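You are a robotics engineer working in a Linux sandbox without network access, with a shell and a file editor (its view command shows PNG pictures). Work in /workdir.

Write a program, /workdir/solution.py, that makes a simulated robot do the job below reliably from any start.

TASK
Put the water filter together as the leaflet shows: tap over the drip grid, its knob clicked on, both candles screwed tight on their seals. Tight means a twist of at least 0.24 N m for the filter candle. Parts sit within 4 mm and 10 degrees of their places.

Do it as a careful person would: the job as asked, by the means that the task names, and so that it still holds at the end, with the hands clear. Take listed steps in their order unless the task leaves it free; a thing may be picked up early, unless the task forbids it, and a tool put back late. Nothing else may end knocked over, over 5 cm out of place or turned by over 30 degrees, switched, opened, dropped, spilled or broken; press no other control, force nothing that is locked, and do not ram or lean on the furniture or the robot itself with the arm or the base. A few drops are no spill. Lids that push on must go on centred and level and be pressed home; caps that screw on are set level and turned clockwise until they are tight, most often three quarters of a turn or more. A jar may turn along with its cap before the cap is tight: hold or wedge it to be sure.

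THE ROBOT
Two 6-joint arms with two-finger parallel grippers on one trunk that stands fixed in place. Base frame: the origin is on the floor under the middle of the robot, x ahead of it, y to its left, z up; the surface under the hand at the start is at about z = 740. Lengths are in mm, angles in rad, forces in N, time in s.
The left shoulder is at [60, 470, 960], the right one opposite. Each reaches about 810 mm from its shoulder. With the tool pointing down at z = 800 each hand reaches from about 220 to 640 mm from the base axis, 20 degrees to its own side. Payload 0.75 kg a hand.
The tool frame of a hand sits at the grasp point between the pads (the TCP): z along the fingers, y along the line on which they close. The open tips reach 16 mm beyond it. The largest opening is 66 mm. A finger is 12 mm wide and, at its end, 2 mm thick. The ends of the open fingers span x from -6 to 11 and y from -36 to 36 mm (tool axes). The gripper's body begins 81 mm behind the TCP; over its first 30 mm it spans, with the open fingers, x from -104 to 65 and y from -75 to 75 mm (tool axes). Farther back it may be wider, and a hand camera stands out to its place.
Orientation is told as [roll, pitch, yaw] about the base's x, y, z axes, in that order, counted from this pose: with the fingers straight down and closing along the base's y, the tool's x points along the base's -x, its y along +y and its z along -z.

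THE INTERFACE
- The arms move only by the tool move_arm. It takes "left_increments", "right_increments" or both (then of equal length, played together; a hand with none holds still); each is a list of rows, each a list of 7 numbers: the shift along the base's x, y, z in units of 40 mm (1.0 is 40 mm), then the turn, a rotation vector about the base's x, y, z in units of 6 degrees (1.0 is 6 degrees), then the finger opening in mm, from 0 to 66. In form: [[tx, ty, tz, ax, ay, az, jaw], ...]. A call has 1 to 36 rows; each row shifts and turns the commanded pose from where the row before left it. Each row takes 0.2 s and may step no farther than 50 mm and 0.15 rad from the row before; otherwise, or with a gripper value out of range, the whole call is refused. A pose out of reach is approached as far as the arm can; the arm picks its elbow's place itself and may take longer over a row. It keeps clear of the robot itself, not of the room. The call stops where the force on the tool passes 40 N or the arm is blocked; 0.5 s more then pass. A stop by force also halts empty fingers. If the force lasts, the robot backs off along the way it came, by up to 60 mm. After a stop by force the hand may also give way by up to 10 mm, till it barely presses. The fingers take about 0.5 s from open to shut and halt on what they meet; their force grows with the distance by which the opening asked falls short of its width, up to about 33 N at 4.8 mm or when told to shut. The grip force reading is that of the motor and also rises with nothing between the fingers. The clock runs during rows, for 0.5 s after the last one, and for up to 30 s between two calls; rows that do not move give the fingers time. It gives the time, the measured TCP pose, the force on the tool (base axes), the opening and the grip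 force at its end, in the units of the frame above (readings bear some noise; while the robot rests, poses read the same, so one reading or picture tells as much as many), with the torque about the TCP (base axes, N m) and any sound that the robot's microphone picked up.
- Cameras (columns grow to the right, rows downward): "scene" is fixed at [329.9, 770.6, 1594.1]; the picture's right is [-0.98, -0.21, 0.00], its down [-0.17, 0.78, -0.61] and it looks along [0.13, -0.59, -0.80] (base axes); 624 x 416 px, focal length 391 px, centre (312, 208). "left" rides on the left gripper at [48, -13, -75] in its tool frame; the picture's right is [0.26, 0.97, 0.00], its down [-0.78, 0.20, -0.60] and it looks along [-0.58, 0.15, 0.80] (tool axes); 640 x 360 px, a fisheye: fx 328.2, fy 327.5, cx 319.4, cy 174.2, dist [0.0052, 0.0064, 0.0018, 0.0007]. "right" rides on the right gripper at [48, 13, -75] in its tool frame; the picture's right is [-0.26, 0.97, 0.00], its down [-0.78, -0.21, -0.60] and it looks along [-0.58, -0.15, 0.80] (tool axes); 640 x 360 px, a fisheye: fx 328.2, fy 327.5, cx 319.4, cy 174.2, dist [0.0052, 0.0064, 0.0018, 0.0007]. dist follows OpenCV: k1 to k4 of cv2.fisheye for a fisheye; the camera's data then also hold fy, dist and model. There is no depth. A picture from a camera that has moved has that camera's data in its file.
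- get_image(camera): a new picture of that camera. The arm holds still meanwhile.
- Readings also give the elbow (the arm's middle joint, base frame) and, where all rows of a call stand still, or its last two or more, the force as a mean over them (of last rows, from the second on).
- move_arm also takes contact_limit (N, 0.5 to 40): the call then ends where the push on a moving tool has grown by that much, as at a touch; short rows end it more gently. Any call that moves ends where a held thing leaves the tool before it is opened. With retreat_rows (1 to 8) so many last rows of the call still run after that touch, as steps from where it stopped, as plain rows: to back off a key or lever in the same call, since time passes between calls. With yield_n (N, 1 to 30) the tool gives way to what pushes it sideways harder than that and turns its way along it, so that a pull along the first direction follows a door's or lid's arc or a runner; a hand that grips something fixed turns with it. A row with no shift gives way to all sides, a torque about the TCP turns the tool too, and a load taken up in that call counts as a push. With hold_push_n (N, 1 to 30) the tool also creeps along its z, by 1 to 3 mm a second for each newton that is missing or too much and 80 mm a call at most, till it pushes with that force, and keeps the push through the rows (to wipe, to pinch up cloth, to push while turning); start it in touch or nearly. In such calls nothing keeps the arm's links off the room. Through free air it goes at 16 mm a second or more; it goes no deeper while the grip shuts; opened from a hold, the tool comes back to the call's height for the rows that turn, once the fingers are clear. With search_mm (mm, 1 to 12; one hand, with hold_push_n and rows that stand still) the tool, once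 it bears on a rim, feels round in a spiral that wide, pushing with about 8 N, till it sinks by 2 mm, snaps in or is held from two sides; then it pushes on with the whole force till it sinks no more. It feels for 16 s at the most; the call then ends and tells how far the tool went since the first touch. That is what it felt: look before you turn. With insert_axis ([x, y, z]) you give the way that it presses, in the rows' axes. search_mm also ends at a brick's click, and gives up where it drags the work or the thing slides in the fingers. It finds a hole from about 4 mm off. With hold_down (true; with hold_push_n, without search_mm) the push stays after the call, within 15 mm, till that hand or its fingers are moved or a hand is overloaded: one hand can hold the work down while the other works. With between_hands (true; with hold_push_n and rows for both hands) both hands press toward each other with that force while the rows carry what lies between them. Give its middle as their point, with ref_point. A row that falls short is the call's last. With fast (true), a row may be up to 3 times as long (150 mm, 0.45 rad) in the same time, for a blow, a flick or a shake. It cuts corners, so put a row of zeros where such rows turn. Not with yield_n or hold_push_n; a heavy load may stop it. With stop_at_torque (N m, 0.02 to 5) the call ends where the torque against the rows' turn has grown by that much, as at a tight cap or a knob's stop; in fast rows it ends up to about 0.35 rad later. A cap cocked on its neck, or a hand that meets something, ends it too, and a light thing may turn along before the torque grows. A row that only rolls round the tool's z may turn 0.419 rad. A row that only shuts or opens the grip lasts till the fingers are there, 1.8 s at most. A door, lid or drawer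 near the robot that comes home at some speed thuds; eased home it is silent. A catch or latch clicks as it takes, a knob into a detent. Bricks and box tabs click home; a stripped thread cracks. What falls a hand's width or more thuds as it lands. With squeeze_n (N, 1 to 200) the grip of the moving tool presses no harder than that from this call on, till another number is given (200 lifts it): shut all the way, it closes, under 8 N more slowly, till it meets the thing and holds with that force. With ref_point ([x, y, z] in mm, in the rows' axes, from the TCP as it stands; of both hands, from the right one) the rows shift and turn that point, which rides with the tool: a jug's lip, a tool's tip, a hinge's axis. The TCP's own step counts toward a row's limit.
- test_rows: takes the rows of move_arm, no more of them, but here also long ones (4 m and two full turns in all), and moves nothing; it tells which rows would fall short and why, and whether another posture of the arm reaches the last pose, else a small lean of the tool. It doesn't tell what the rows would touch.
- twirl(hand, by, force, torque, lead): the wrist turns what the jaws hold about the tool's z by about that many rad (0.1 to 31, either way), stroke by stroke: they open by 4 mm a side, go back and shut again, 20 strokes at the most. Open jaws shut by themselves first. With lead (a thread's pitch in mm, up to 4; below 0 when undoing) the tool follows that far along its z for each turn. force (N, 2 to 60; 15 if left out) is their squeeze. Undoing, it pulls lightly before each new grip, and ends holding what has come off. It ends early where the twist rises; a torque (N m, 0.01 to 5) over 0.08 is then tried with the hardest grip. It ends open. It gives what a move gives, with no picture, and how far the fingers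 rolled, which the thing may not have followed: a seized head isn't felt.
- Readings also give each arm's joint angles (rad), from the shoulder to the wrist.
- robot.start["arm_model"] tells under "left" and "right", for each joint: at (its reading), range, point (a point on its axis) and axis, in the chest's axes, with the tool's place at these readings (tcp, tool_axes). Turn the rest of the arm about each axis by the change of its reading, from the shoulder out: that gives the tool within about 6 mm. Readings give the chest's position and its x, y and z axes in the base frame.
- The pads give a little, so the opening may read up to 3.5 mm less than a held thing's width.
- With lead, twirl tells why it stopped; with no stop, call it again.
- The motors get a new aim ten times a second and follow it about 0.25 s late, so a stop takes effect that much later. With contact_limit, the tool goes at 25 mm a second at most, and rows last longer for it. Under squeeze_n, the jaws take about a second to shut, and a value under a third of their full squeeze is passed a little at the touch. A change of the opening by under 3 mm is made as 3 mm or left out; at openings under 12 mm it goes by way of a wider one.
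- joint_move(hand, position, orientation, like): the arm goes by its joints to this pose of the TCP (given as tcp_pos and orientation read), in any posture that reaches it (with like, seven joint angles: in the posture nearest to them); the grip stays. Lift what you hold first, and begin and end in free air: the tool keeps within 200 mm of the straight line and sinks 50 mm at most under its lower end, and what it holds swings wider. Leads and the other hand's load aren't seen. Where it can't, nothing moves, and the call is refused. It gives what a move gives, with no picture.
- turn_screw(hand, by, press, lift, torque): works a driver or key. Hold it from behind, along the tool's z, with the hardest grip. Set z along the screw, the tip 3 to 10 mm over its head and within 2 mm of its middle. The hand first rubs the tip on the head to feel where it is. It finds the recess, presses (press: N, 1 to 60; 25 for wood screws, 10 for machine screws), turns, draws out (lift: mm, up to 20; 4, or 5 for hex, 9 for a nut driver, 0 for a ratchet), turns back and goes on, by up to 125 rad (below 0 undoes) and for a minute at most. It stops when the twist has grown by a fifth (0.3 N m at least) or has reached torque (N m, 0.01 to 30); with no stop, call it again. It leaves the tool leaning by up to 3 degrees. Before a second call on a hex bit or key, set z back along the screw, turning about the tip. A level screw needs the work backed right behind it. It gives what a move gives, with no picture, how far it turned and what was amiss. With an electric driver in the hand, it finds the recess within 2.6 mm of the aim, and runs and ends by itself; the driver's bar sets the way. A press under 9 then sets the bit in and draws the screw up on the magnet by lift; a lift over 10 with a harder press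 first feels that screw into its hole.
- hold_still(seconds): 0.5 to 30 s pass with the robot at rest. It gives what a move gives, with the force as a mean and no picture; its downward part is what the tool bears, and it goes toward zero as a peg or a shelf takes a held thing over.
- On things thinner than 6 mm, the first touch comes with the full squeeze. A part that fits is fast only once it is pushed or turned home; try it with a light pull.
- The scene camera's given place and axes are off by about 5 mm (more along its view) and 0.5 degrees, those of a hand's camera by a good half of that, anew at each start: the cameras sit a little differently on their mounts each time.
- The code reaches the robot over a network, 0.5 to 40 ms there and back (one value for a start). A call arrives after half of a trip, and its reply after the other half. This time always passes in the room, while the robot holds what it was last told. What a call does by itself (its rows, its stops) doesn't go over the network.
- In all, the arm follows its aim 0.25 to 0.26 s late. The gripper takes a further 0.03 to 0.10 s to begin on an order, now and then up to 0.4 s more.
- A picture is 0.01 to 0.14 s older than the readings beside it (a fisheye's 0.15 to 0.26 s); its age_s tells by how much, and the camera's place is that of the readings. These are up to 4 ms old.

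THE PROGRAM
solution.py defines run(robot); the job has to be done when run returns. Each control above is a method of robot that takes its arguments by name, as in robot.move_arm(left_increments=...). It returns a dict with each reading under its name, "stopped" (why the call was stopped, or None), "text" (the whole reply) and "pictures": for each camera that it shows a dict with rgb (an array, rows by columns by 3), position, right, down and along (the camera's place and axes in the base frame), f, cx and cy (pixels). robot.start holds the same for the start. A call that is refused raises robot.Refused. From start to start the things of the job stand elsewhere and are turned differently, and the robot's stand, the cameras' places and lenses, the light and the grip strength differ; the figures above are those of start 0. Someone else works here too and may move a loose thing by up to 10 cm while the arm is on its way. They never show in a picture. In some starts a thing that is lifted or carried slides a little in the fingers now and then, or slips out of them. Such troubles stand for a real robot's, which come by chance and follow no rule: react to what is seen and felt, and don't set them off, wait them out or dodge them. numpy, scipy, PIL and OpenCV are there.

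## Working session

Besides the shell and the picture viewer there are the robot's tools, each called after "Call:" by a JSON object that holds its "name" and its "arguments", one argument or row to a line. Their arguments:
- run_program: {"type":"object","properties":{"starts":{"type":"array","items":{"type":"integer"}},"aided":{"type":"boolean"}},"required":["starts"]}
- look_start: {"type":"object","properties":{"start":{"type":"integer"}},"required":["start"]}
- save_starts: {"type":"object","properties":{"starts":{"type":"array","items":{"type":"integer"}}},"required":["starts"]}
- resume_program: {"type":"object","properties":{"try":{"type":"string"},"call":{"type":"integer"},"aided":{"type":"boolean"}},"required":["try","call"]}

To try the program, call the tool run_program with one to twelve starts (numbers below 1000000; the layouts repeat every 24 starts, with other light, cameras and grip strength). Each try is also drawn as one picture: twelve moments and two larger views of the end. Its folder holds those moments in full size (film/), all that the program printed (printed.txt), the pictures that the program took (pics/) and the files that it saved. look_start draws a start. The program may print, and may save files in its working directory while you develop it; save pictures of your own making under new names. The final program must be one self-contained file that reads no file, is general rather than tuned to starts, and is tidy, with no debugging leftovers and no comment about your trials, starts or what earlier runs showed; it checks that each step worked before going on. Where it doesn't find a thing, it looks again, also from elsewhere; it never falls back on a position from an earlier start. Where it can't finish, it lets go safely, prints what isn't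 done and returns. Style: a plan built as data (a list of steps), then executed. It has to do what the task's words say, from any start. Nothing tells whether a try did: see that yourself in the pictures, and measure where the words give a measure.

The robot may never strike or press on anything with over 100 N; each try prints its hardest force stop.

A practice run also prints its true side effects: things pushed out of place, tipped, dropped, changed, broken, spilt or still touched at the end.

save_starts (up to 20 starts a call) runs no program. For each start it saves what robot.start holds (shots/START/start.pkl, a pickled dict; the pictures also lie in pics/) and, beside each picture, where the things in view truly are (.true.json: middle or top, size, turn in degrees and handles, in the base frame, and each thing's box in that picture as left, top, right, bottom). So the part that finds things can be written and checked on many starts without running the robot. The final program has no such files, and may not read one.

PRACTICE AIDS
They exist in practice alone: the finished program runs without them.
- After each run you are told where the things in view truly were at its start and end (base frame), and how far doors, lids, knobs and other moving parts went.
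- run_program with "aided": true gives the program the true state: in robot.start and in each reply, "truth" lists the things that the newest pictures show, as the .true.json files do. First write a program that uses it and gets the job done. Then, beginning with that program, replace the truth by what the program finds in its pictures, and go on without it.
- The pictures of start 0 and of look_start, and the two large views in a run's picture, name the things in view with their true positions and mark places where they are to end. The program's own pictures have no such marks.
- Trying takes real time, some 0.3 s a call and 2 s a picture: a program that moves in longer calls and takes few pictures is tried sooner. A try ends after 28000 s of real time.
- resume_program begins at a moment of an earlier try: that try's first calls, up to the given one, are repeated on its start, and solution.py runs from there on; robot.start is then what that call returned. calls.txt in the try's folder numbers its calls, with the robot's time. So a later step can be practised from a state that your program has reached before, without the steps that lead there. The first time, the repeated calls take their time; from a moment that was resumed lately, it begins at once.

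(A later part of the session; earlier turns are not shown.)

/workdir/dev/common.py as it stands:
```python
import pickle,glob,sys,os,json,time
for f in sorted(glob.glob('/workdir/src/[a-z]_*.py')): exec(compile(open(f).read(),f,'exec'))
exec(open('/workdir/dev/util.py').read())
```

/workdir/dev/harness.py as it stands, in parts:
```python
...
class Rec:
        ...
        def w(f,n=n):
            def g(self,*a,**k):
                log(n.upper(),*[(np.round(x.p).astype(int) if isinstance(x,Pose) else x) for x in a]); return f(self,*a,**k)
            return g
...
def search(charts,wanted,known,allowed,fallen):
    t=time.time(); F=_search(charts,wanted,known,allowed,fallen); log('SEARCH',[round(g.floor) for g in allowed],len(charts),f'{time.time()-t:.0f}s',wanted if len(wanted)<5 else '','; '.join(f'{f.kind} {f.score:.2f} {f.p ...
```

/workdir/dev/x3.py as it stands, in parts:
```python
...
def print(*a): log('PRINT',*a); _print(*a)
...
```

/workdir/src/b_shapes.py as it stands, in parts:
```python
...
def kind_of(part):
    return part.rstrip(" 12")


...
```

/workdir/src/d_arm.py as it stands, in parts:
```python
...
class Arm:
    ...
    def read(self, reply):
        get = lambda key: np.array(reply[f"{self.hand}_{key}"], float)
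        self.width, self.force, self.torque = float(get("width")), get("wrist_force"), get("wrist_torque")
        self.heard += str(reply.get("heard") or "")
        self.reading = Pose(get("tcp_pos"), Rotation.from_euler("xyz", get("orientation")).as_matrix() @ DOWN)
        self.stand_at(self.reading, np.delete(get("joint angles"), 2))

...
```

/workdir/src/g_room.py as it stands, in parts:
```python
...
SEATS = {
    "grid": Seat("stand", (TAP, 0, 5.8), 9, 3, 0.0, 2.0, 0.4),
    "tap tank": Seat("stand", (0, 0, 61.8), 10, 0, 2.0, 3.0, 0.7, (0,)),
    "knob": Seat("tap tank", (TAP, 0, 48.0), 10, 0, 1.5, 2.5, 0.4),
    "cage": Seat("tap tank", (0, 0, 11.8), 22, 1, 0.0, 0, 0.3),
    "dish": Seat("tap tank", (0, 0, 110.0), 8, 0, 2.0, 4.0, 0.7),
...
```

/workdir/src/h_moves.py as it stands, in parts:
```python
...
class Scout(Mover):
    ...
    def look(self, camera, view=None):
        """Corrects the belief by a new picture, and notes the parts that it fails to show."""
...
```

```bash
cd /workdir; sed -n '/STEP 1 /,/STEP 2 /p' runs/050_start4010/dev.txt | cut -c1-210 | head -120
```

```text
 416 #18 STEP 1 lay the drip grid in the tray clock 
 432 #19   look11 s [-2.7  0.5  0.9] [-0.  1.  2.] tap tank:113/0.58/a16 m3.4 e-3.7,2.0,0.0 y0.9; stand:91/0.60/a17 m1.4 e-3.3,3.5,0.1 y0.3; dish:40/0.51 m2.2 e-9.8,3.2,-0.2; lid:35/0.66 m0.4 e-1.4,0.4,-0.0; ca
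 432 #19 INSERT grid
 437 #20   mv r 9 [ 327 -472 1009] err [-0.3 -0.1 -3. ] [ 2 11  0 -4  4  1] F [2 0 1] w 66.1  
 437 #21 PICK grid Grasp(hand='left', bearing=3.926990816987241, side=1, lean=0.13)
 444 #23   mv l 35 [392  88 799] err [-1.1  0.8 -0.3] [ 1 -3  6 -1 -2 -4] F [-5  5 -2] w 66.1  
 447 #24   look12 left [ 0.5 -3.6  0.9] [-0.  1. -4.] grid:92/0.60 m1.9 e-5.5,1.5,-0.1; stand:97/0.60/a52 m0.1 e-3.3,3.6,0.2 y0.3; candle 1:38/0.68 m1.3 e-3.9,1.0,0.0; candle 2:28/0.72 m0.8 e-2.4,3.6,-0.0; cand
 451 #25   look13 s [-0.9  0.1  3.1] [1. 1. 1.] stand:91/0.61/a19 m0.1 e-3.3,3.5,0.2 y0.3; cartridge:20/0.73 m0.6 e-5.2,2.2,0.0; knob:13/0.74 m1.9 e-4.7,-0.1,0.0
 453 #26   mv l 4 [389  93 777] err [ 0.2 -0.4  0.5] [ 0  1 -5  2  6  1] F [-2  2 -1] w 66.1  
 454 #27   mv l 3 [388  92 765] err [0.1 0.4 0.2] [-1 -1  0  0  1  1] F [-5  5 -1] w 66.1  
 457 #29   mv l 4 [390  92 789] err [ 1.3 -1.  -1.4] [ 1  6 -6 -6 -2  5] F [ 6 -6 -2] w 58.1  
 462 #30   look14 left [-0.1 -0.8  0.4] [-2. -0. -1.] grid*:141/0.69 m1.4 e-6.4,2.3,-0.7 t0.6/1; stand:80/0.67/a42 m0.0 e-3.3,3.5,0.3 y0.4; candle 2:20/0.72 m0.6 e-2.7,4.1,-0.0
 468 #31   mv l 24 [515 106 798] err [0.6 0.4 0.6] [-1 -2  2 -1 -3 -1] F [ 2 -3  0] w 58.1  
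 470 #32   look15 left [ 0.4  0.4 -0.9] [1. 2. 1.] stand:248/0.38 m0.1 e-3.4,3.4,0.3 y0.4; grid*:163/0.25 m3.0 e-5.6,4.0,0.4 t0.2/45
 471 #32   look16 left [ 0.1 -0.2 -0.2] [-0.  0.  0.] stand:241/0.39 m0.1 e-3.4,3.4,0.4 y0.4; grid*:169/0.48 m7.0 e-7.3,3.7,7.1 t5.2/45
 473 #33   mv l 4 [515 106 776] err [ 2.1 -0.4  8.7] [ -1 -14  -2  -3   6   1] F [0 0 3] w 58.1  
 476 #34   look17 left [-0.2 -0.3 -0.2] [ 0. -0. -1.] stand:197/0.53/a63 m0.1 e-3.5,3.5,0.4 y0.4; grid*:167/0.44 m0.1 e-6.7,4.0,7.9 t0.7/41
 477 #35   mv l 3 [515 106 774] err [ 2.1 -1.5 10.5] [  0 -16  -5  -2   9   2] F [ 4 -3 10] w 58.1  
 479 #36   mv l 3 [515 106 774] err [ 1.7 -2.1 10.9] [  1 -17  -4   1   7   2] F [-10   7  12] w 58.1  
 481 #37   mv l 3 [515 106 774] err [ 1.8 -2.5 10.4] [  1 -17  -1   3   2   3] F [-16  13  13] w 58.1  
 483 #38   mv l 3 [515 106 774] err [ 1.6 -3.3 10.4] [  2 -18   0   3  -1   5] F [ 7 -6 19] w 58.1  
 483 #38 offered [ 3.8 22.6]
 483 #38 LOWER grid [[ 0.97 -0.26  0.  ]
 [ 0.26  0.97  0.  ]
 [ 0.    0.    1.  ]]
 484 #39    TEXT move_arm stopped in row 4 (left hand): the force on the tool passed its limit at 40 N (the readings are from after the stop); the commanded pose is now the measured one
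 484 #39   mv l 26 [515 106 762] err [ 1.3 -3.9 22.5] [  2 -39   0   5  20   6] F [ 12 -10   4] w 58.1 push stopped in row 4 (left hand): the force on the tool passed its limit a
 484 #39 lowered [ 4.1 22.5]
 486 #40   mv l 3 [517 102 800] err [-0.7 -0.6 -3.4] [ 1  8 -4  1  0  0] F [ 15 -12   1] w 58.1  
 487 #41   mv l 2 [515 107 790] err [-2.   2.4 -5.2] [-1  6  6 -1  2 -4] F [-6  5 -1] w 58.1  
 489 #42   look18 left [-0.   0.2 -0.5] [0. 1. 0.] stand:179/0.32 m0.3 e-4.4,3.1,0.4 y0.4; grid*:167/0.44 m0.6 e-7.1,2.9,7.9 t1.0/37
 491 #43   mv l 3 [516 105 776] err [ 0.6 -0.7  8.1] [  1 -15   2  -2   6   6] F [-25  19   3] w 58.1  
 493 #44   look19 left [ 0.3 -0.   0.1] [-1. -2.  0.] stand:197/0.50/a58 m0.3 e-4.7,3.3,0.4 y0.5; grid*:168/0.44 m0.0 e-7.5,4.5,7.4 t0.6/38
 495 #45   mv l 3 [515 105 774] err [ 1.8 -1.8 10.2] [  0 -17  -1   2   4   2] F [-5  3  9] w 58.1  
 496 #46   mv l 3 [515 105 774] err [ 1.6 -2.  10. ] [  1 -17  -1   0   4   7] F [-23  18   8] w 58.1  
 498 #47   mv l 3 [515 105 774] err [ 1.5 -3.   9.3] [  2 -17   1   2  -2   7] F [10 -7 16] w 58.1  
 499 #48   mv l 3 [515 105 774] err [ 1.5 -3.4  9.6] [  2 -17   2   3  -4  -1] F [-18  13  13] w 58.1  
 499 #48 offered [ 4.  22.4]
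 499 #48 LOWER grid [[ 0.97 -0.26  0.  ]
 [ 0.26  0.97  0.  ]
 [ 0.    0.    1.  ]]
 501 #49    TEXT move_arm stopped in row 5 (left hand): the force on the tool passed its limit at 40 N (the readings are from after the stop); the commanded pose is now the measured one
 501 #49   mv l 26 [515 105 762] err [ 1.7 -3.8 22. ] [  2 -37  -1   5  19   2] F [11 -9  5] w 58.1 push stopped in row 5 (left hand): the force on the tool passed its limit a
 501 #49 lowered [ 4.2 22.6]
 503 #50   mv l 4 [517 101 800] err [-0.9 -1.8 -5.1] [  3  15 -12   1   3   1] F [ 14 -12   0] w 58.1  
 505 #51   mv l 2 [515 106 791] err [-0.4  1.7 -3. ] [-1  1  9 -2 -7 -2] F [-11   9  -2] w 58.1  
 507 #52   look20 left [ 0.2 -0.1  0.5] [-0. -2. -0.] stand:196/0.50/a56 m0.1 e-4.7,3.2,0.4 y0.7; grid*:170/0.39 m0.5 e-7.9,4.2,7.4 t0.5/35
 509 #53   mv l 3 [515 104 776] err [1.9 0.7 6.1] [ -1 -12   3  -7   1   0] F [-7  6  6] w 58.1  
 512 #54   look21 left [-0.2 -0.1 -0.3] [ 0.  0. -0.] stand:193/0.47/a55 m0.2 e-4.5,3.3,0.4 y0.7; grid*:169/0.43 m0.5 e-6.9,4.2,7.3 t0.6/33
 513 #55   mv l 2 [516 104 774] err [ 0.8 -0.3  7.7] [  0 -15   4   0   5   0] F [-7  6  9] w 58.1  
 515 #56   mv l 2 [516 104 774] err [ 1.  -1.3  7.3] [  0 -14   2   2   1   1] F [-4  3 11] w 58.1  
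 517 #57   mv l 2 [516 104 774] err [ 0.7 -2.   6.6] [  1 -14   5   4  -4   3] F [-7  6 13] w 58.1  
 519 #58   mv l 2 [516 105 774] err [ 0.4 -3.7  6.3] [  3  -6 -10   5   7   3] F [-3  2 17] w 58.1  
 519 #58 offered [ 3.7 18.8]
 519 #58 LOWER grid [[ 0.97 -0.26  0.  ]
 [ 0.26  0.97  0.  ]
 [ 0.    0.    1.  ]]
 522 #59    TEXT move_arm stopped in row 12 (left hand): the force on the tool passed its limit at 40 N (the readings are from after the stop); the commanded pose is now the measured one
 522 #59   mv l 26 [516 105 762] err [ 0.2 -4.3 16.2] [  6 -30   4  -1   8   3] F [ 18 -13   4] w 58.1 push stopped in row 12 (left hand): the force on the tool passed its limit 
 522 #59 lowered [ 4.4 16.4]
 524 #60   mv l 3 [516 100 793] err [ 0.2 -3.  -1.4] [  3   8 -11   4  -1  -2] F [ 9 -8  0] w 58.1  
 524 #60 PRINT Trouble in 'lay the drip grid in the tray': the grid does not go in
 524 #60 EMPTY_HANDS
 528 #63 SET_DOWN grid [386  99 740]
 534 #64   mv l 24 [394  96 773] err [-3.9  4.1 -1.8] [  3  -1   9 -10  13   8] F [-7  5 -4] w 58.1  
 537 #65   mv l 4 [394  95 755] err [1.9 1.6 5.3] [ -2 -16  10 -10  -4   3] F [-3  3 20] w 58.1 push 
 539 #67   mv l 6 [397  97 807] err [ 6.  -5.2 12.6] [ -1 -11 -26  -4  14  -1] F [ 5 -5  3] w 66.1  
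 541 #68   look22 left [ 0.4 -0.7  1.2] [-1. -1. -1.] stand:169/0.66/a107 m1.0 e-4.5,3.6,0.5 y0.6; seal 2:79/0.81 m1.0 e-4.2,2.1,-0.0; seal 1:79/0.79 m1.4 e-4.4,1.7,0.0; grid:39/0.78 m0.8 e-6.1,1.9,-0.1; cage:6
 547 #70   mv l 34 [ 217  697 1007] err [13.1  3.  28.8] [ 26  -1 -96   9  66  22] F [0 2 4] w 66.1  
 550 #72   look23 s [-0.2  0.1 -0.5] [-0. -0. -0.] stand:91/0.62/a17 m0.5 e-4.1,3.4,0.5 y0.6
 550 #72 INSERT grid
 551 #72 PICK grid Grasp(hand='left', bearing=4.1887902047863905, side=1, lean=0.13)
 556 #74   mv l 35 [394  97 798] err [-0.8  0.1 -0.2] [ 0  0  1  3  2 -7] F [-4  6 -2] w 66.1  
 558 #75   look24 left [ 0.2 -0.6  0.1] [-2. -1. -1.] stand:156/0.66/a112 m0.1 e-4.0,3.4,0.5 y0.6
 562 #76   look25 s [-0.3  0.2  0.7] [0. 0. 0.] stand:91/0.62/a18 m0.3 e-3.8,3.2,0.5 y0.5
 563 #77   mv l 4 [393  98 777] err [ 0.2  1.6 -0.3] [-2  0  0  0  6  1] F [-2  2 -1] w 66.1  
 564 #78   mv l 1 [393  98 777] err [ 0.3 -1.5  0.2] [ 2  1 -3 -1 -2  1] F [ 3 -3 -1] w 66.1  
 565 #79   mv l 3 [393  98 765] err [ 0.4 -0.2  0.1] [-1  0 -1  3  0 -7] F [-2  3 -2] w 66.1  
 568 #81   mv l 4 [394  96 788] err [ 0.2 -0.4 -0.9] [ 1  2  1 -2 -5  2] F [ 7 -6 -1] w 58.1  
 570 #82   look26 left [-0.5  0.1 -0.1] [ 1.  2. -0.] grid*:142/0.73 m1.8 e-5.8,1.7,-0.8 t0.4/1; stand:126/0.68/a101 m0.1 e-3.9,3.2,0.5 y0.5
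 575 #83   mv l 24 [515 105 800] err [-0.6 -0.   1.8] [ 0 -3  0  3  6  1] F [-13  11  -1] w 58.1  
 578 #84   look27 left [-0.3 -0.4 -0.1] [-1.  1.  0.] stand:259/0.51/a45 m0.1 e-3.8,3.1,0.6 y0.6; grid*:168/0.69 m0.4 e-6.1,3.6,1.6; candle 1:17/0.51 m0.4 e-3.8,1.8,-0.0
 580 #85   mv l 4 [515 106 785] err [ 1.5 -0.8  1.4] [-1 -1 -3  0 -4 -3] F [-3  4 -3] w 58.1  
 583 #86   look28 left [-0.2  0.4 -0.5] [2. 2. 1.] stand:218/0.42 m0.0 e-3.8,3.1,0.6 y0.6; grid*:166/0.77 m0.1 e-5.9,3.5,0.7 t0.2/1
 584 #87   mv l 1 [515 106 784] err [-0.1 -0.2  0.8] [ 1 -1  0 -2  1 -1] F [-2  2 -1] w 58.1  
 584 #87 offered [ 0.3 13.8]
 584 #87 LOWER grid [[ 0.97 -0.25  0.  ]
 [ 0.25  0.97  0.  ]
 [ 0.    0.    1.  ]]
 591 #88   mv l 26 [515 106 772] err [ 0.2 -1.5  0.7] [ 1 -2  1  3 -6  2] F [ 19 -15  -4] w 58.1 push 
 591 #88 lowered [1.4 1.6]
 591 #88 LEAVE grid
 599 #90   mv l 6 [516 104 818] err [-0.7  0.8 -4.2] [ 0  6  2 -2 -2  1] F [-6  5 -3] w 66.1  
 599 #90 STUDY grid left
 601 #91   look29 left [0.4 0.1 0.2] [-1. -1.  1.] stand:364/0.42 m0.4 e-5.3,3.6,0.6 y-1.1; grid:123/0.76 m2.1 e-5.6,3.3,0.7
 601 #91 FAULT grid 0.49 [2.2 0.3] tilt 0.004 yaw -154.2
 601 #91    TRUE filter stand [606.0, 86.0, 776.0] -100.0 0 [740.0, 812.0]
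 601 #91    TRUE drip grid [514.0, 103.0, 755.0] 66.0 0 [746.0, 764.0]
 601 #91 === STATE 91 before step 2
 601 #91 STEP 2 draw the stand within reach of both hands clock 
```

```bash
cd /workdir; cat > dev/t13.py <<'EOF'
exec(open('/workdir/dev/common.py').read())
import re,collections
off=collections.defaultdict(list)
for f in sorted(glob.glob('/workdir/runs/0[345][0-9]_*/dev.txt')):
    run=f.split('/')[3]
    if run[:3] not in ('037','041','049','050'): continue
    L=open(f).read().split('\n'); prev=None
    for i,l in enumerate(L):
        if m:=re.search(r'offered \[\s*(\S+)\s+(\S+)\s*\]',l):
            part=re.search(r'LOWER (.*?) \[',L[i+1])[1]; low=next(x for x in L[i:i+12]+['lowered ?'] if 'lowered' in x).split('lowered')[1]
            off[kind_of(part)].append((float(m[2])-SEATS[part].entry-4,float(m[1]),run,low))
        m=re.search(r'#(\d+)\s+look(\d+) [lr].*?(\w[\w ]*)\*:(\d+)/([\d.]+)(?:/a\d+)? m([\d.]+)([^;]*)',l)
        if m and prev and prev[1]==m[1]: print('REFIT',run,m[2],m[3],'first',prev[5],'then',m[5],'moved',m[6],m[7])
        elif m and float(m[6])>4: print('moved',run,m[2],m[3],m[5],'moved',m[6],m[7])
        prev=m
for k,v in off.items():
    z=np.array([x[0] for x in v]); print(k,len(v),'z pct',np.percentile(z,[0,50,95,100]).round(1),[x for x in v if x[0]>2.2 or x[1]>2])
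EOF
OMP_NUM_THREADS=1 python3 dev/t13.py; grep -n "PINCHES = " -B6 -A16 src/g_plan.py
```

```text
moved 037_start2020 105 candle tank 0.64 moved 6.1  e2.6,-2.8,-1.1 t2.8/3
moved 037_start2022 65 tap tank 0.56 moved 8.3  e-1.6,-0.8,-1.2 y0.6 t2.7/3
moved 037_start2022 115 candle tank 0.52 moved 4.9  e-2.4,-1.8,-0.6 t0.5/1
moved 037_start2023 63 tap tank 0.34 moved 4.2  e-7.2,0.5,-1.9 y-0.2
moved 037_start2023 95 dish 0.33 moved 4.6  e-2.4,-0.6,1.7 t1.1/1
moved 037_start2023 97 dish 0.30 moved 6.5  e-3.4,0.2,2.0 t1.8/1
moved 037_start2023 114 candle tank 0.58 moved 4.6  e-1.8,1.9,1.0
moved 037_start2024 59 tap tank 0.53 moved 7.4  e1.9,-0.9,-1.3 y-0.4 t2.4/2
moved 037_start2025 59 tap tank 0.28 moved 5.4  e-2.9,1.1,2.3 y3.3 t1.7/1
REFIT 037_start2025 60 tap tank first 0.28 then 0.43 moved 1.2  e-2.6,0.3,1.4 y2.1 t0.8/1
moved 037_start2026 56 tap tank 0.50 moved 6.3  e-3.8,-4.2,-2.2 y0.8 t2.1/2
moved 037_start2026 57 tap tank 0.43 moved 6.2  e-6.7,-1.0,1.5 y2.1 t0.6/1
moved 037_start2026 106 candle tank 0.57 moved 4.3  e-5.2,-3.5,-0.9
moved 037_start2028 66 tap tank 0.48 moved 4.6  e1.8,2.6,0.3 y1.0 t0.2/1
moved 037_start2029 114 candle tank 0.42 moved 7.0  e6.9,0.9,-0.6 t3.4/3
moved 037_start2030 106 tap tank 0.45 moved 4.1  e2.9,-1.4,1.8 y-0.8
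moved 037_start2031 62 tap tank 0.45 moved 6.1  e0.5,5.4,-0.3 y2.5 t2.3/2
moved 041_start3000 21 candle tank 0.61 moved 4.7  e-3.9,-5.5,-0.4 t1.7/1
moved 041_start3000 62 tap tank 0.47 moved 5.7  e-0.2,-6.3,0.4 y-0.2 t1.3/1
moved 041_start3000 63 tap tank 0.44 moved 5.5  e-2.6,-3.3,0.8 y1.2 t0.8/1
moved 041_start3000 120 candle tank 0.55 moved 4.3  e-2.8,-4.9,0.5 t1.4/1
moved 041_start3001 34 candle tank 0.46 moved 5.8  e2.1,-0.0,-1.9 t2.9/3
moved 041_start3001 87 tap tank 0.36 moved 5.0  e3.7,2.1,2.0 y2.5
REFIT 041_start3001 110 cage first 0.19 then 0.77 moved 18.8  e2.2,-0.7,-0.1
moved 041_start3001 131 candle tank 0.68 moved 5.2  e2.8,0.5,-1.2 t0.8/1
moved 041_start3002 56 tap tank 0.32 moved 8.5  e-1.9,-1.5,-2.2 y0.0 t2.9/4
moved 041_start3002 57 tap tank 0.48 moved 6.5  e-2.4,0.6,1.4 y2.9 t0.8/1
moved 041_start3002 118 candle tank 0.65 moved 4.1  e-1.3,-2.1,-0.6 t1.5/1
moved 041_start3004 62 tap tank 0.56 moved 4.2  e1.4,0.2,-0.0 y-0.0 t0.6/1
moved 041_start3004 63 tap tank 0.57 moved 4.7  e2.5,0.1,3.0 y1.0 t0.7/1
moved 041_start3004 106 candle tank 0.66 moved 7.4  e1.8,-1.4,-0.3 t2.7/3
moved 041_start3005 58 tap tank 0.56 moved 5.2  e0.1,-3.5,-0.8 y-0.4 t1.3/1
moved 041_start3005 102 candle tank 0.56 moved 4.3  e0.6,-2.0,1.0 t0.7/1
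moved 041_start3006 65 tap tank 0.50 moved 8.7  e-2.2,-0.3,-2.5 y0.8 t3.0/3
moved 041_start3007 72 tap tank 0.44 moved 5.3  e-0.5,0.5,-2.0 y0.8 t0.8/1
moved 041_start3007 73 tap tank 0.43 moved 5.3  e2.3,3.1,0.9 y1.8 t1.1/1
moved 041_start3007 122 candle tank 0.54 moved 4.7  e1.0,2.6,0.3
moved 041_start3008 61 tap tank 0.58 moved 10.0  e1.8,-0.3,-2.2 y-0.2 t3.1/3
moved 041_start3008 91 dish 0.39 moved 4.2  e0.0,-0.3,-1.3 t1.2/1
moved 041_start3008 105 candle tank 0.52 moved 4.1  e4.2,1.1,-0.3
moved 041_start3010 61 tap tank 0.42 moved 6.4  e-5.9,2.2,-1.8 y1.6 t2.3/2
moved 041_start3010 62 tap tank 0.53 moved 5.0  e-5.9,2.8,1.7 y2.5 t0.9/1
moved 041_start3010 115 candle tank 0.54 moved 4.8  e-3.9,0.0,-0.0
moved 049_start4009 67 tap tank 0.49 moved 4.3  e1.2,-0.0,-1.2 y0.0 t0.7/1
moved 049_start4009 116 dish 0.34 moved 5.3  e1.4,0.1,1.2 t1.2/1
moved 049_start4009 129 candle tank 0.65 moved 6.2  e1.4,-0.0,-0.7 t2.4/3
moved 049_start4010 56 tap tank 0.38 moved 4.6  e-5.3,2.8,-1.0 y1.0 t1.7/1
moved 049_start4010 57 tap tank 0.51 moved 5.5  e-3.6,4.1,0.4 y1.9 t0.4/1
moved 050_start4008 68 tap tank 0.47 moved 4.4  e0.4,0.8,0.2 y0.8 t0.6/1
moved 050_start4008 111 candle tank 0.61 moved 5.3  e-0.7,-1.4,-0.3 t1.4/1
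moved 050_start4009 40 cage 0.54 moved 5.3  e1.0,0.8,-0.3 t0.7/1
moved 050_start4009 69 tap tank 0.32 moved 4.2  e0.4,3.3,2.5 y2.8 t0.5/1
moved 050_start4009 112 candle tank 0.63 moved 5.4  e1.2,0.4,-1.5 t2.3/3
REFIT 050_start4010 16 grid first 0.25 then 0.48 moved 7.0  e-7.3,3.7,7.1 t5.2/45
moved 050_start4010 73 tap tank 0.38 moved 7.0  e-5.3,5.1,-1.2 y1.6 t2.3/2
moved 050_start4011 101 dish 0.36 moved 7.1  e-0.8,-2.8,0.5 t2.4/1
moved 050_start4017 56 tap tank 0.50 moved 4.7  e-4.1,0.7,1.4 y1.0 t0.3/1
moved 050_start4025 61 tap tank 0.41 moved 7.4  e1.6,1.9,-0.9 y0.5 t2.3/2
moved 050_start4026 21 candle tank 0.56 moved 5.7  e-3.7,-3.8,-0.8 t1.2/1
moved 050_start4026 71 tap tank 0.49 moved 5.3  e-0.1,-3.5,0.3 y-0.2
moved 050_start4026 72 tap tank 0.46 moved 5.6  e-3.4,0.0,2.1 y0.7
moved 050_start4026 115 candle tank 0.67 moved 6.1  e-4.2,-4.1,0.1 t1.7/2
moved 050_start4027 57 tap tank 0.27 moved 4.3  e-4.0,2.1,2.7 y3.5 t2.6/3
REFIT 050_start4027 58 tap tank first 0.27 then 0.45 moved 1.7  e-4.2,2.0,1.7 y2.3 t1.2/3
moved 050_start4027 115 candle tank 0.65 moved 5.6  e-2.6,-2.0,0.5 t1.7/2
moved 050_start4027 167 lid 0.60 moved 4.1  e-3.5,-0.3,0.7
moved 050_start4028 65 tap tank 0.45 moved 7.3  e-2.1,7.1,-2.7 y1.1 t2.9/3
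moved 050_start4028 161 candle 2 0.72 moved 5.8  e0.3,2.6,2.5
moved 050_start4029 57 tap tank 0.49 moved 4.5  e-3.7,1.5,1.2 y1.3 t0.4/1
moved 050_start4030 66 tap tank 0.51 moved 4.5  e-1.3,3.3,1.6 y0.6 t0.1/1
grid 47 z pct [-3.3  0.1  4.5  9.6] [(-3.3000000000000007, 2.8, '037_start2025', ' [0.3 3.2]'), (9.600000000000001, 3.8, '050_start4010', ' [ 4.1 22.5]'), (9.399999999999999, 4.0, '050_start4010', ' [ 4.2 22.6]'), (5.800000000000001, 3.7, '050_start4010', ' [ 4.4 16.4]')]
tap tank 47 z pct [-3.5  0.1  2.5  3.7] [(0.8000000000000007, 2.1, '037_start2023', ' [2.  2.5]'), (2.6000000000000014, 1.3, '037_start2028', ' [0.8 1.3]'), (2.3999999999999986, 1.1, '041_start3000', ' [1.5 1.5]'), (3.6999999999999993, 2.1, '041_start3001', ' [0.4 1.3]'), (3.1000000000000014, 0.6, '050_start4029', ' [1.6 1.2]')]
knob 38 z pct [-13.8  -0.6   2.5   3. ] [(-13.8, 2.4, '037_start2024', ' [ 2.1 -1.5]'), (2.5, 0.7, '037_start2026', ' [1.5 1.6]'), (3.0, 0.9, '037_start2028', ' [0.5 0.7]'), (1.0, 2.1, '041_start3005', ' [0.4 1.4]'), (2.5, 1.1, '050_start4011', ' [1.9 1.2]')]
cage 37 z pct [-1.3  0.1  0.9  1.1] []
dish 39 z pct [-7.  -0.2  3.2  4.1] [(4.100000000000001, 0.7, '037_start2023', ' [1.3 7.2]'), (-2.0999999999999996, 2.3, '037_start2025', ' [1.9 0.9]'), (3.1999999999999993, 1.1, '041_start3004', ' [1.8 0.8]'), (3.1999999999999993, 1.1, '050_start4011', ' [1.4 3.3]')]
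cartridge 37 z pct [-4.2  0.2  4.1  5. ] [(2.299999999999997, 0.5, '037_start2021', ' [1.3 7.7]'), (5.0, 0.4, '037_start2023', ' [1.2 7.4]'), (3.700000000000003, 1.0, '037_start2024', ' [2.3 5.1]'), (4.0, 1.1, '037_start2025', ' [ 0.3 12.9]'), (4.5, 0.5, '050_start4028', ' [0.8 5.8]'), (-2.3999999999999986, 2.6, '050_start4029', ' [0.6 6.6]'), (2.200000000000003, 0.9, '050_start4030', ' [0.7 6.9]')]
candle tank 37 z pct [-2.1 -0.1  1.3  3.3] [(3.3000000000000007, 0.3, '041_start3007', ' [ 0.2 -0.3]')]
seal 72 z pct [-2.4  0.   1.   1.7] [(-0.3999999999999986, 2.1, '037_start2030', ' [1.8 9.9]')]
candle 72 z pct [-1.7  0.1  1.3  3.1] [(3.1000000000000014, 1.2, '041_start3010', ' [ 0.7 10.1]'), (3.0, 0.8, '050_start4026', ' [ 0.3 10. ]')]
lid 36 z pct [-1.1 -0.   0.6  0.9] []
6-    """Something did not go as it should."""
7-
8-
9-# radius: 0 round the part's axis, else astride its rim. height: of the pinch over the foot. inset: of the pinch from
10-# the fingertips. width: of what is pinched. lean: the most that the fingers may lean. weight: of the part (N).
11-Pinch = namedtuple("Pinch", "radius height inset width lean weight squeeze", defaults=(200,))
12:PINCHES = {
13-    "stand": Pinch(92.7, 66.0, 4.0, 4, 0.80, 0.0),
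14-    "grid": Pinch(0, 14.0, 4.5, 60, 0.55, 0.3),
15-    "tap tank": Pinch(86.7, 106.0, 11.0, 3, 0.66, 3.0),
16-    "knob": Pinch(0, 10.0, 6.5, 26, 0.55, 0.1),
17-    "cage": Pinch(0, 54.0, 11.0, 14, 0.66, 0.8),
18-    "dish": Pinch(86.2, 23.5, 8.0, 7, 0.66, 1.2),
19-    "cartridge": Pinch(0, 47.0, 6.0, 54, 0.66, 0.5),
20-    "candle tank": Pinch(86.7, 84.0, 11.0, 3, 0.66, 2.8),
21-    "seal": Pinch(0, 5.5, 3.5, 34, 0.40, 0.05, 4),
22-    "candle": Pinch(0, 56.0, 6.0, 50, 0.55, 1.6),
23-    "lid": Pinch(0, 34.0, 10.0, 28, 0.66, 1.2),
24-}
25-HULLS = {kind: hull_points(kind) for kind in SHAPES}
26-PALM = np.array([(x, y, -81) for x in np.linspace(-45, 65, 7) for y in np.linspace(-75, 75, 9)]
27-                + [(x, y, z) for x in (-115, -95, -75, -55) for y in (-35, -12, 12, 35) for z in (-78, -120)]
28-                + [(x, y, -130) for x in (-45, 10, 65) for y in (-75, -25, 25, 75)]
```

```bash
cd /workdir; OMP_NUM_THREADS=1 python3 dev/ov.py 050_start4010 14 15r 15 16
```

```text
14 {'grid': (141, np.float64(0.69)), 'stand': (80, np.float64(0.67)), 'candle 2': (20, np.float64(0.72)), 'candle 1': (19, np.float64(0.61)), 'candle tank': (14, np.float64(0.79))}
15 {'stand': (248, np.float64(0.38)), 'grid': (163, np.float64(0.25)), 'candle 1': (7, np.float64(0.68))}
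15 {'stand': (248, np.float64(0.38)), 'grid': (163, np.float64(0.25)), 'candle 1': (7, np.float64(0.68))}
16 {'stand': (241, np.float64(0.39)), 'grid': (169, np.float64(0.48)), 'candle 1': (8, np.float64(0.61))}
```

View /tmp/ov.png

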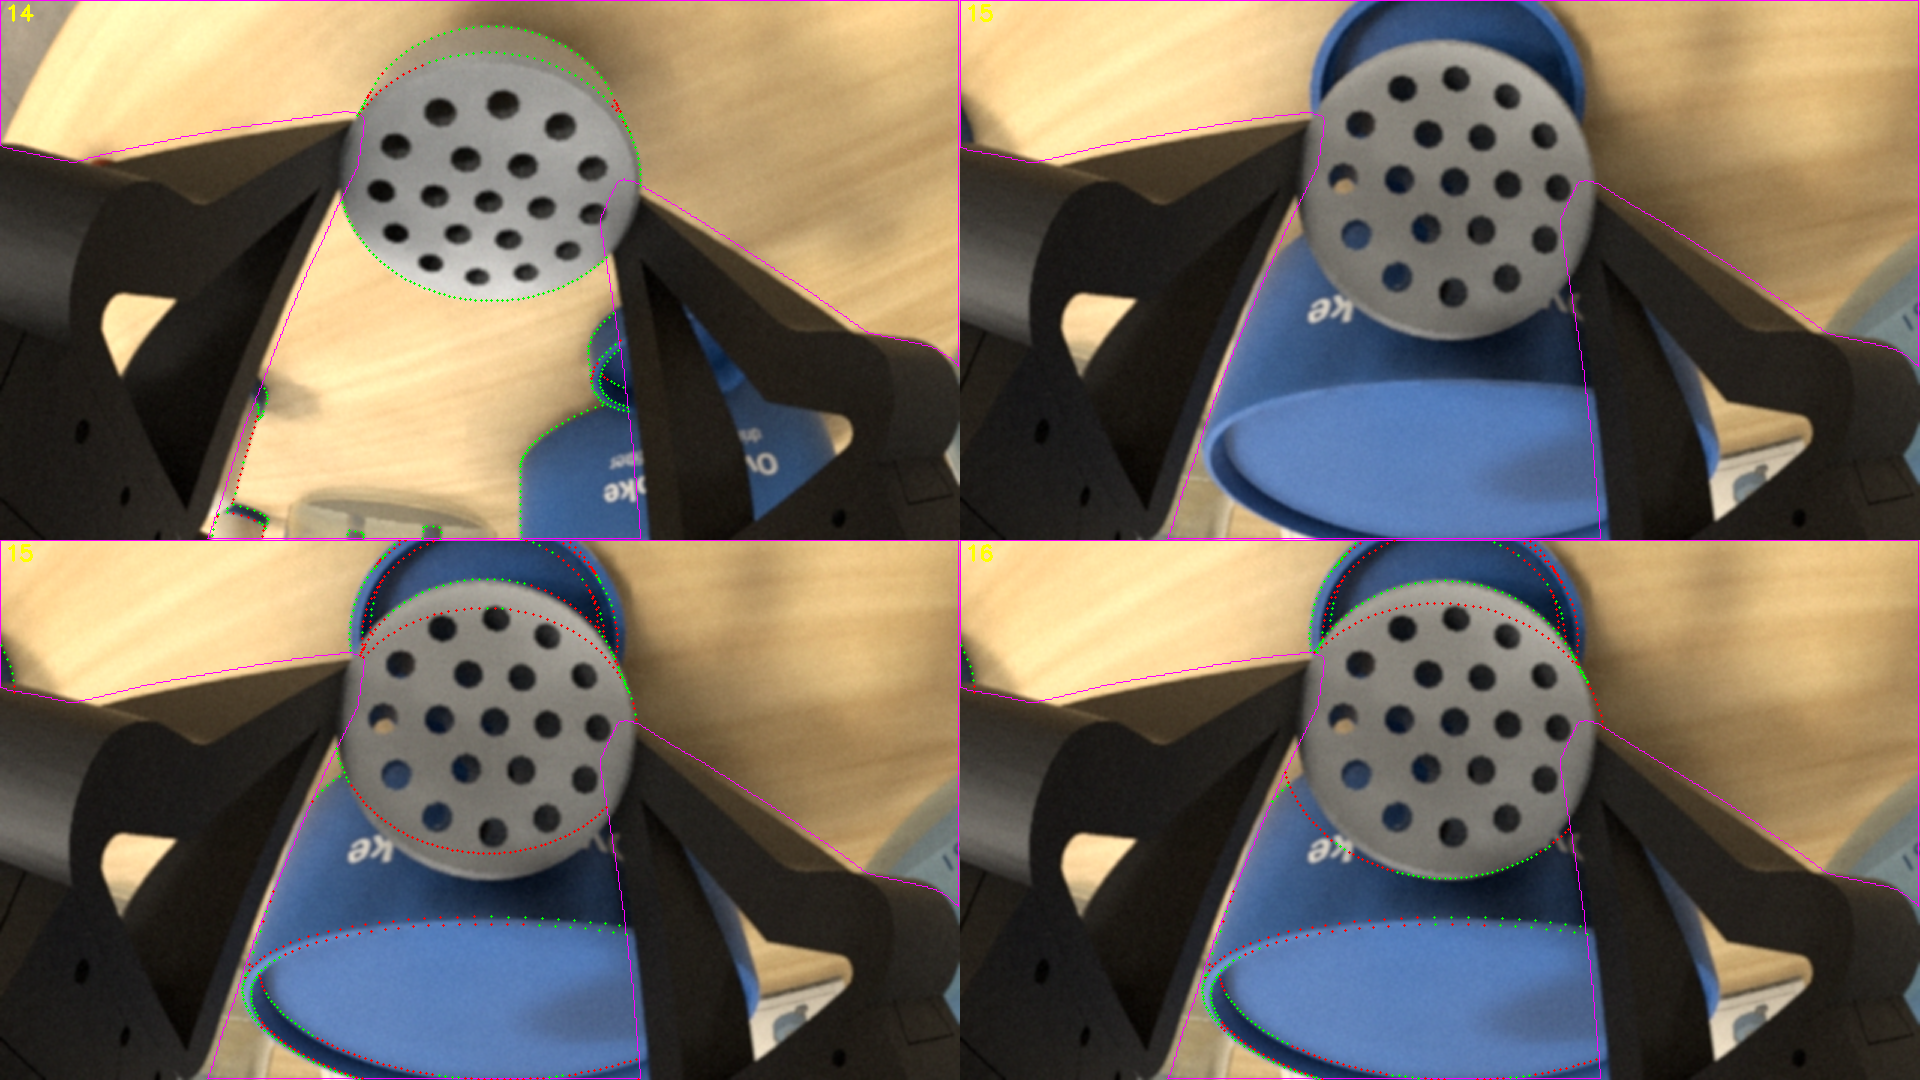

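```bash
cd /workdir; sed -n 28,259p src/g_plan.py
```

```text
                + [(x, y, -130) for x in (-45, 10, 65) for y in (-75, -25, 25, 75)]
                + [(x, y, -70) for x in (40, 60) for y in (-22, 0, 22)], float)
FINGER = np.vstack([np.linspace(FINGER_HULLS[0][i], FINGER_HULLS[0][j], 7) for i, j in ((1, 3), (2, 5))]
                   + [FINGER_HULLS[2][1::4],
                      [(26, 18, -50), (0, 16, -38), (-28, 7, -57), (18, 33, -70), (-6, 21, -70)]])
FOREARM = 42.0
EASY_REACH, FULL_REACH = 568.0, 592.0
ABOVE_LOOSE_PARTS = TABLE + 140

Grasp = namedtuple("Grasp", "hand bearing side lean")
Move = namedtuple("Move", "cost grasp target")
NO_MOVE = Move(np.inf, None, None)
LEANS = (0, 0.13, -0.13, 0.26, -0.26, 0.39, 0.52, 0.65, 0.78)
RIGHTING_SLANTS, TURNING_SLANTS = (0.8, 0.6), (0, 0.3, -0.3, -0.55)


def hand_points(opening):
    return np.vstack([*on_fingers(FINGER, opening), PALM])


def forearm_points(links):
    return np.vstack([np.linspace(links.elbow, links.wrist, 9), links.tool.out([0, 0, -160])])


def gap_for(kind):
    """The opening with which the fingers go to a part."""
    return min(66.0, PINCHES[kind].width + 18.0)


def loose_for(kind):
    """The opening with which they let it go."""
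    return min(66.0, PINCHES[kind].width + 8.0)


def tool_on(kind, pose, grasp):
    """The tool's pose for a grasp of a part that stands at pose; bearing counts in the room."""
    pinch = PINCHES[kind]
    R = tool_axes(grasp.bearing + grasp.side * np.pi / 2, grasp.lean)
    if leans(pose):
        R = turn(np.cross(UP, pose.R[:, 2])) @ R
    point = pose.out(pinch.radius * level(grasp.bearing - pose.yaw) + pinch.height * UP)
    return Pose(point - R @ [2.5, 0, 16 - pinch.inset], R)


def effort(hand, tool):
    """How awkward a tool pose is for an arm; infinite where it cannot be had."""
    q = joints_for(hand, tool)
    if not within_range(q):
        return np.inf
    return (max(0, 0.95 - q[2]) * 3.5) ** 2 + (max(0, 0.7 - q[4]) * 4) ** 2 + (q[3] / 1.5) ** 2 + (q[5] / 2.4) ** 2


def stances(hand, kind, pose, lean, offset, lift):
    """Effort, grasp and tool pose for each way to hold a part at this pose, and so much higher, with this lean."""
    found = []
    for side, k in product((-1, 1) if PINCHES[kind].radius else (1,), range(24)):
        grasp = Grasp(hand, k * np.pi / 12 + offset, side, lean)
        tool = tool_on(kind, pose, grasp)
        cost = effort(hand, tool.up(lift))
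        if cost < np.inf and (cost := max(cost, effort(hand, tool))) < np.inf:
            found.append((cost, grasp, tool))
    return found


def drawn_in(hand, tool, reach=FULL_REACH):
    """The tool pose, brought towards the shoulder until the wrist is within this reach."""
    w = wrist_from_shoulder(hand, tool)
    excess = np.hypot(w[0], w[1]) - np.sqrt(max(reach ** 2 - w[2] ** 2, 200 ** 2))
    return tool.moved(-max(excess, 0) * level(bearing(w)))


def line(a, b, step=12.0):
    d = a.to(b)
    n = int(max(np.linalg.norm(d[:3]), 200 * np.linalg.norm(d[3:])) / step) + 2
    return [a.moved(t * d[:3], t * d[3:]) for t in np.linspace(0, 1, n)]


def climb(hand, tool, height, swing, reach):
    """Poses that lead up to a height, within reach; once well up, they swing round the shoulder by so much."""
    shoulder, poses = Pose(shoulder_of(hand)), [tool]
    rise, reach = (max(0.0, height - tool.p[2]),
                   np.clip(np.linalg.norm(wrist_from_shoulder(hand, tool)), reach, FULL_REACH))
    for h in np.linspace(0, rise, int(rise / 12) + 2)[1:]:
        swung = shoulder @ Pose(R=about_z(swing * ramp(h, 30, 130))) @ shoulder.inv()
        poses.append(drawn_in(hand, swung @ tool.up(h), reach))
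    return poses


def paced(hand, path, step):
    """Joint angles along a path, spaced for a gentle start and a gentle end."""
    tools = [chain(hand, q).tool for q in path]
    strides = [a.to(b) for a, b in zip(tools, tools[1:])]
    way = np.r_[0, np.cumsum([max(np.linalg.norm(d[:3]), 180 * np.linalg.norm(d[3:]), 1e-6) for d in strides])]
    stops = [0.0]
    while stops[-1] < way[-1]:
        stops.append(stops[-1] + min(step, 5 + stops[-1], 2.5 + 0.4 * (way[-1] - stops[-1])))
    return list(np.array([np.interp(stops[1:], way, column) for column in np.array(path).T]).T)


class Space:
    """Distances between a hand, with what it holds, and everything else."""

    def __init__(self, world):
        self.world = world

    def arm_points(self, hand, q, opening):
        c = self.world.links(hand, q)
        return np.vstack([c.tool.out(hand_points(opening))[::3], forearm_points(c)])

    def clearance(self, hand, tools, opening, load=None, skip=(), places=None):
        """The least gap at these tool poses. load is a kind and its pose in the tool; places replaces the parts'."""
        local = hand_points(opening)
        gap = min(40.0, min(tool.out(local[2 * len(FINGER):])[:, 2].min() for tool in tools) - TABLE)
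        if load:
            local = np.vstack([local, load[1].out(HULLS[load[0]])])
        bodies = [(np.vstack([tool.out(local) for tool in tools]), 0),
                  (np.vstack([forearm_points(chain(hand, joints_for(hand, tool))) for tool in tools]), FOREARM)]
        if places is None:
            places = {p: self.world.pose(p) for p in self.world.parts if self.world.holder[p] != hand}
        for part, pose in places.items():
            for points, girth in bodies if part not in skip else ():
                kind, q, within = kind_of(part), pose.into(points), gap + girth
                near = (q[:, 2] < HEIGHT[kind] + within) & (np.hypot(q[:, 0], q[:, 1]) < EXTENT[kind] + within)
                if near.any():
                    gap = min(gap, distance_to(kind, q[near]).min() - girth)
        return gap

    def gap_to_other_arm(self, hand, qs):
        other = self.world.arms[other_than(hand)]
        theirs = cKDTree(self.arm_points(other.hand, other.q, other.width))
        return min(theirs.query(self.arm_points(hand, q, 40))[0].min() for q in qs) - 45

    def route(self, hand, goal):
        """Legs of joint angles that lead to the goal: straight there, or up, across and down.

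        A load is kept low; an empty hand passes above all loose parts where it can.
        """
        world, arm = self.world, self.world.arms[hand]
        part, start = world.held_by(hand), world.pose(hand)
        load, opening = part and (kind_of(part), world.value[part]), max(arm.width, arm.jaw)
        if not within_range(world.readings_for(hand, goal) * 0.995 + [0, 0, 0.03, 0, 0, 0]):
            raise Trouble("a pose is out of reach")
        wanted = min(16, self.clearance(hand, [start], opening, load) - 1,
                     self.clearance(hand, [goal], opening, load) - 1)
        (low, high), routes = sorted([start.p[2], goal.p[2]]), []
        heights = [low - 1, high] + [low + h for h in (25, 50, 85, 120, 160, 200, 250, 300, 350, 400) if low + h < 1200]
        if not part and np.linalg.norm(start.p[:2] - goal.p[:2]) > 60:
            heights.sort(key=lambda h: max(h, low) < ABOVE_LOOSE_PARTS)
        manners = [(0, EASY_REACH)] + [(swing, FULL_REACH) for swing in (0, 0.2, -0.2, 0.4, -0.4)]
        for (swing, reach), height in product(manners, heights):
            up, down = (climb(hand, end, height, swing * (end.p[2] < low + 60), reach) for end in (start, goal))
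            a, b = up[-1], down[-1]
            qa, qb = world.readings_for(hand, a), world.readings_for(hand, b)
            legs = [[world.readings_for(hand, t) for t in up],
                    list(np.linspace(qa, qb, int(np.abs(qb - qa).max() / 0.04 + np.linalg.norm(a.p - b.p) / 30) + 2)),
                    [world.readings_for(hand, t) for t in down[::-1]]]
            across = [world.links(hand, q).tool for q in legs[1]]
            ends = self.clearance(hand, up + down, opening, load) - wanted
            far = np.linalg.norm(a.p[:2] - b.p[:2]) > 60
            middle = self.clearance(hand, across, opening, load) - (16 if far else wanted)
            floor = min(t.out(load[1].out(HULLS[load[0]]) if load else [[0, 0, 16]])[:, 2].min()
                        for t in across) - TABLE
            margin = min(ends, middle, floor - (15 if far else 8), self.gap_to_other_arm(hand, sum(legs, [])[::2]))
            routes.append((margin, [leg for leg in legs if np.abs(leg[-1] - leg[0]).max() > 0.002]))
            if margin >= 0:
                break
        margin, legs = max(routes, key=lambda r: r[0])
        if margin < -12:
            raise Trouble("there is no free way")
        return legs

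    def outlook(self, hand, point, distance, heading=None):
        """A tool pose in free air from which the hand's camera shows this point above the fingers."""
        mount, options = self.world.value[hand, "mount"], []
        sight = mount.out(distance * unit(np.array([0, -0.22, 1])))
        for k, lean in product(range(24), (-0.4, -0.2, 0, 0.2, 0.4, 0.6)):
            R = tool_axes(k * np.pi / 12, lean)
            tool = Pose(point - R @ sight, R)
            away = 0 if heading is None else wrap(k * np.pi / 12 - heading) ** 2
            options.append((effort(hand, tool) + 3 * lean ** 2 + away, tool))
        for cost, tool in sorted(options, key=lambda o: o[0]):
            if cost < np.inf and self.clearance(hand, [tool], 66) > 25:
                return tool
        return None

    def cramp(self, hand, part, tool, opening, places):
        """A cost for how near the open hand comes to other things on its way down to this pose."""
        last, way = (self.clearance(hand, [tool.up(h) for h in heights], opening, skip=[part], places=places)
                     for heights in ((0,), (10, 25, 45)))
        return np.inf if min(last, way) < 1.5 else (max(0, 14 - min(last + 6, way)) / 7) ** 2

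    def best_move(self, part, source, target, turns=None, places=None, lift=35, most_lean=0.7):
        """The cheapest way to take a part at source and set it at target.

        turns lists the turns about the upright that the part may be given; None allows any.
        """
        kind, options = kind_of(part), []
        for hand, lean in product(SIDES, [a for a in LEANS if abs(a) <= min(most_lean, PINCHES[kind].lean)]):
            takes = stances(hand, kind, source, lean, 0, 35)
            for angle in turns or [0] if takes else ():
                for (c1, g1, t1), (c2, g2, t2) in product(takes, stances(hand, kind, target, lean, angle, lift)):
                    twist = abs(wrap(g2.bearing - g1.bearing - angle))
                    if g1.side == g2.side and (turns is None or twist < 0.01):
                        blind = bool(PINCHES[kind].radius) and g1.side != SIDES[hand]
                        options.append((c1 + c2 + 4 * lean ** 2 + 0.1 * twist + blind, g1, t1, g2, t2))
        best, cramps = NO_MOVE, {}
        for cost, g1, t1, g2, t2 in sorted(options, key=lambda o: o[0]):
            if cost >= best.cost:
                break
            for end, g, t, opening in ((0, g1, t1, gap_for(kind)), (1, g2, t2, loose_for(kind))):
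                if cost < best.cost:
                    if (end, g) not in cramps:
                        cramps[end, g] = self.cramp(g.hand, part, t, opening, places)
                    cost += cramps[end, g]
            if cost < best.cost:
                best = Move(cost, g1, Pose(target.p, about_z(source.yaw + g2.bearing - g1.bearing)))
        return best

    def grasp_of_toppled(self, part, pose, slants):
        """The cheapest way to take a toppled part by its head, the fingers slanting so far towards its foot."""
        kind, options = kind_of(part), [NO_MOVE]
        for hand, slant, way in product(SIDES, slants, (1, -1)):
            grasp = Grasp(hand, bearing(-pose.R[:, 2]) - way * np.pi / 2, 1, way * slant)
            tool = tool_on(kind, pose, grasp)
            cost = max(effort(hand, tool), effort(hand, tool.up(35))) + abs(slant - slants[0])
            if cost < HANDY:
                options.append(Move(cost + self.cramp(hand, None, tool, gap_for(kind), None), grasp, pose))
        return min(options, key=lambda move: move.cost).grasp


def other_than(hand):
    return "left" if hand == "right" else "right"
```

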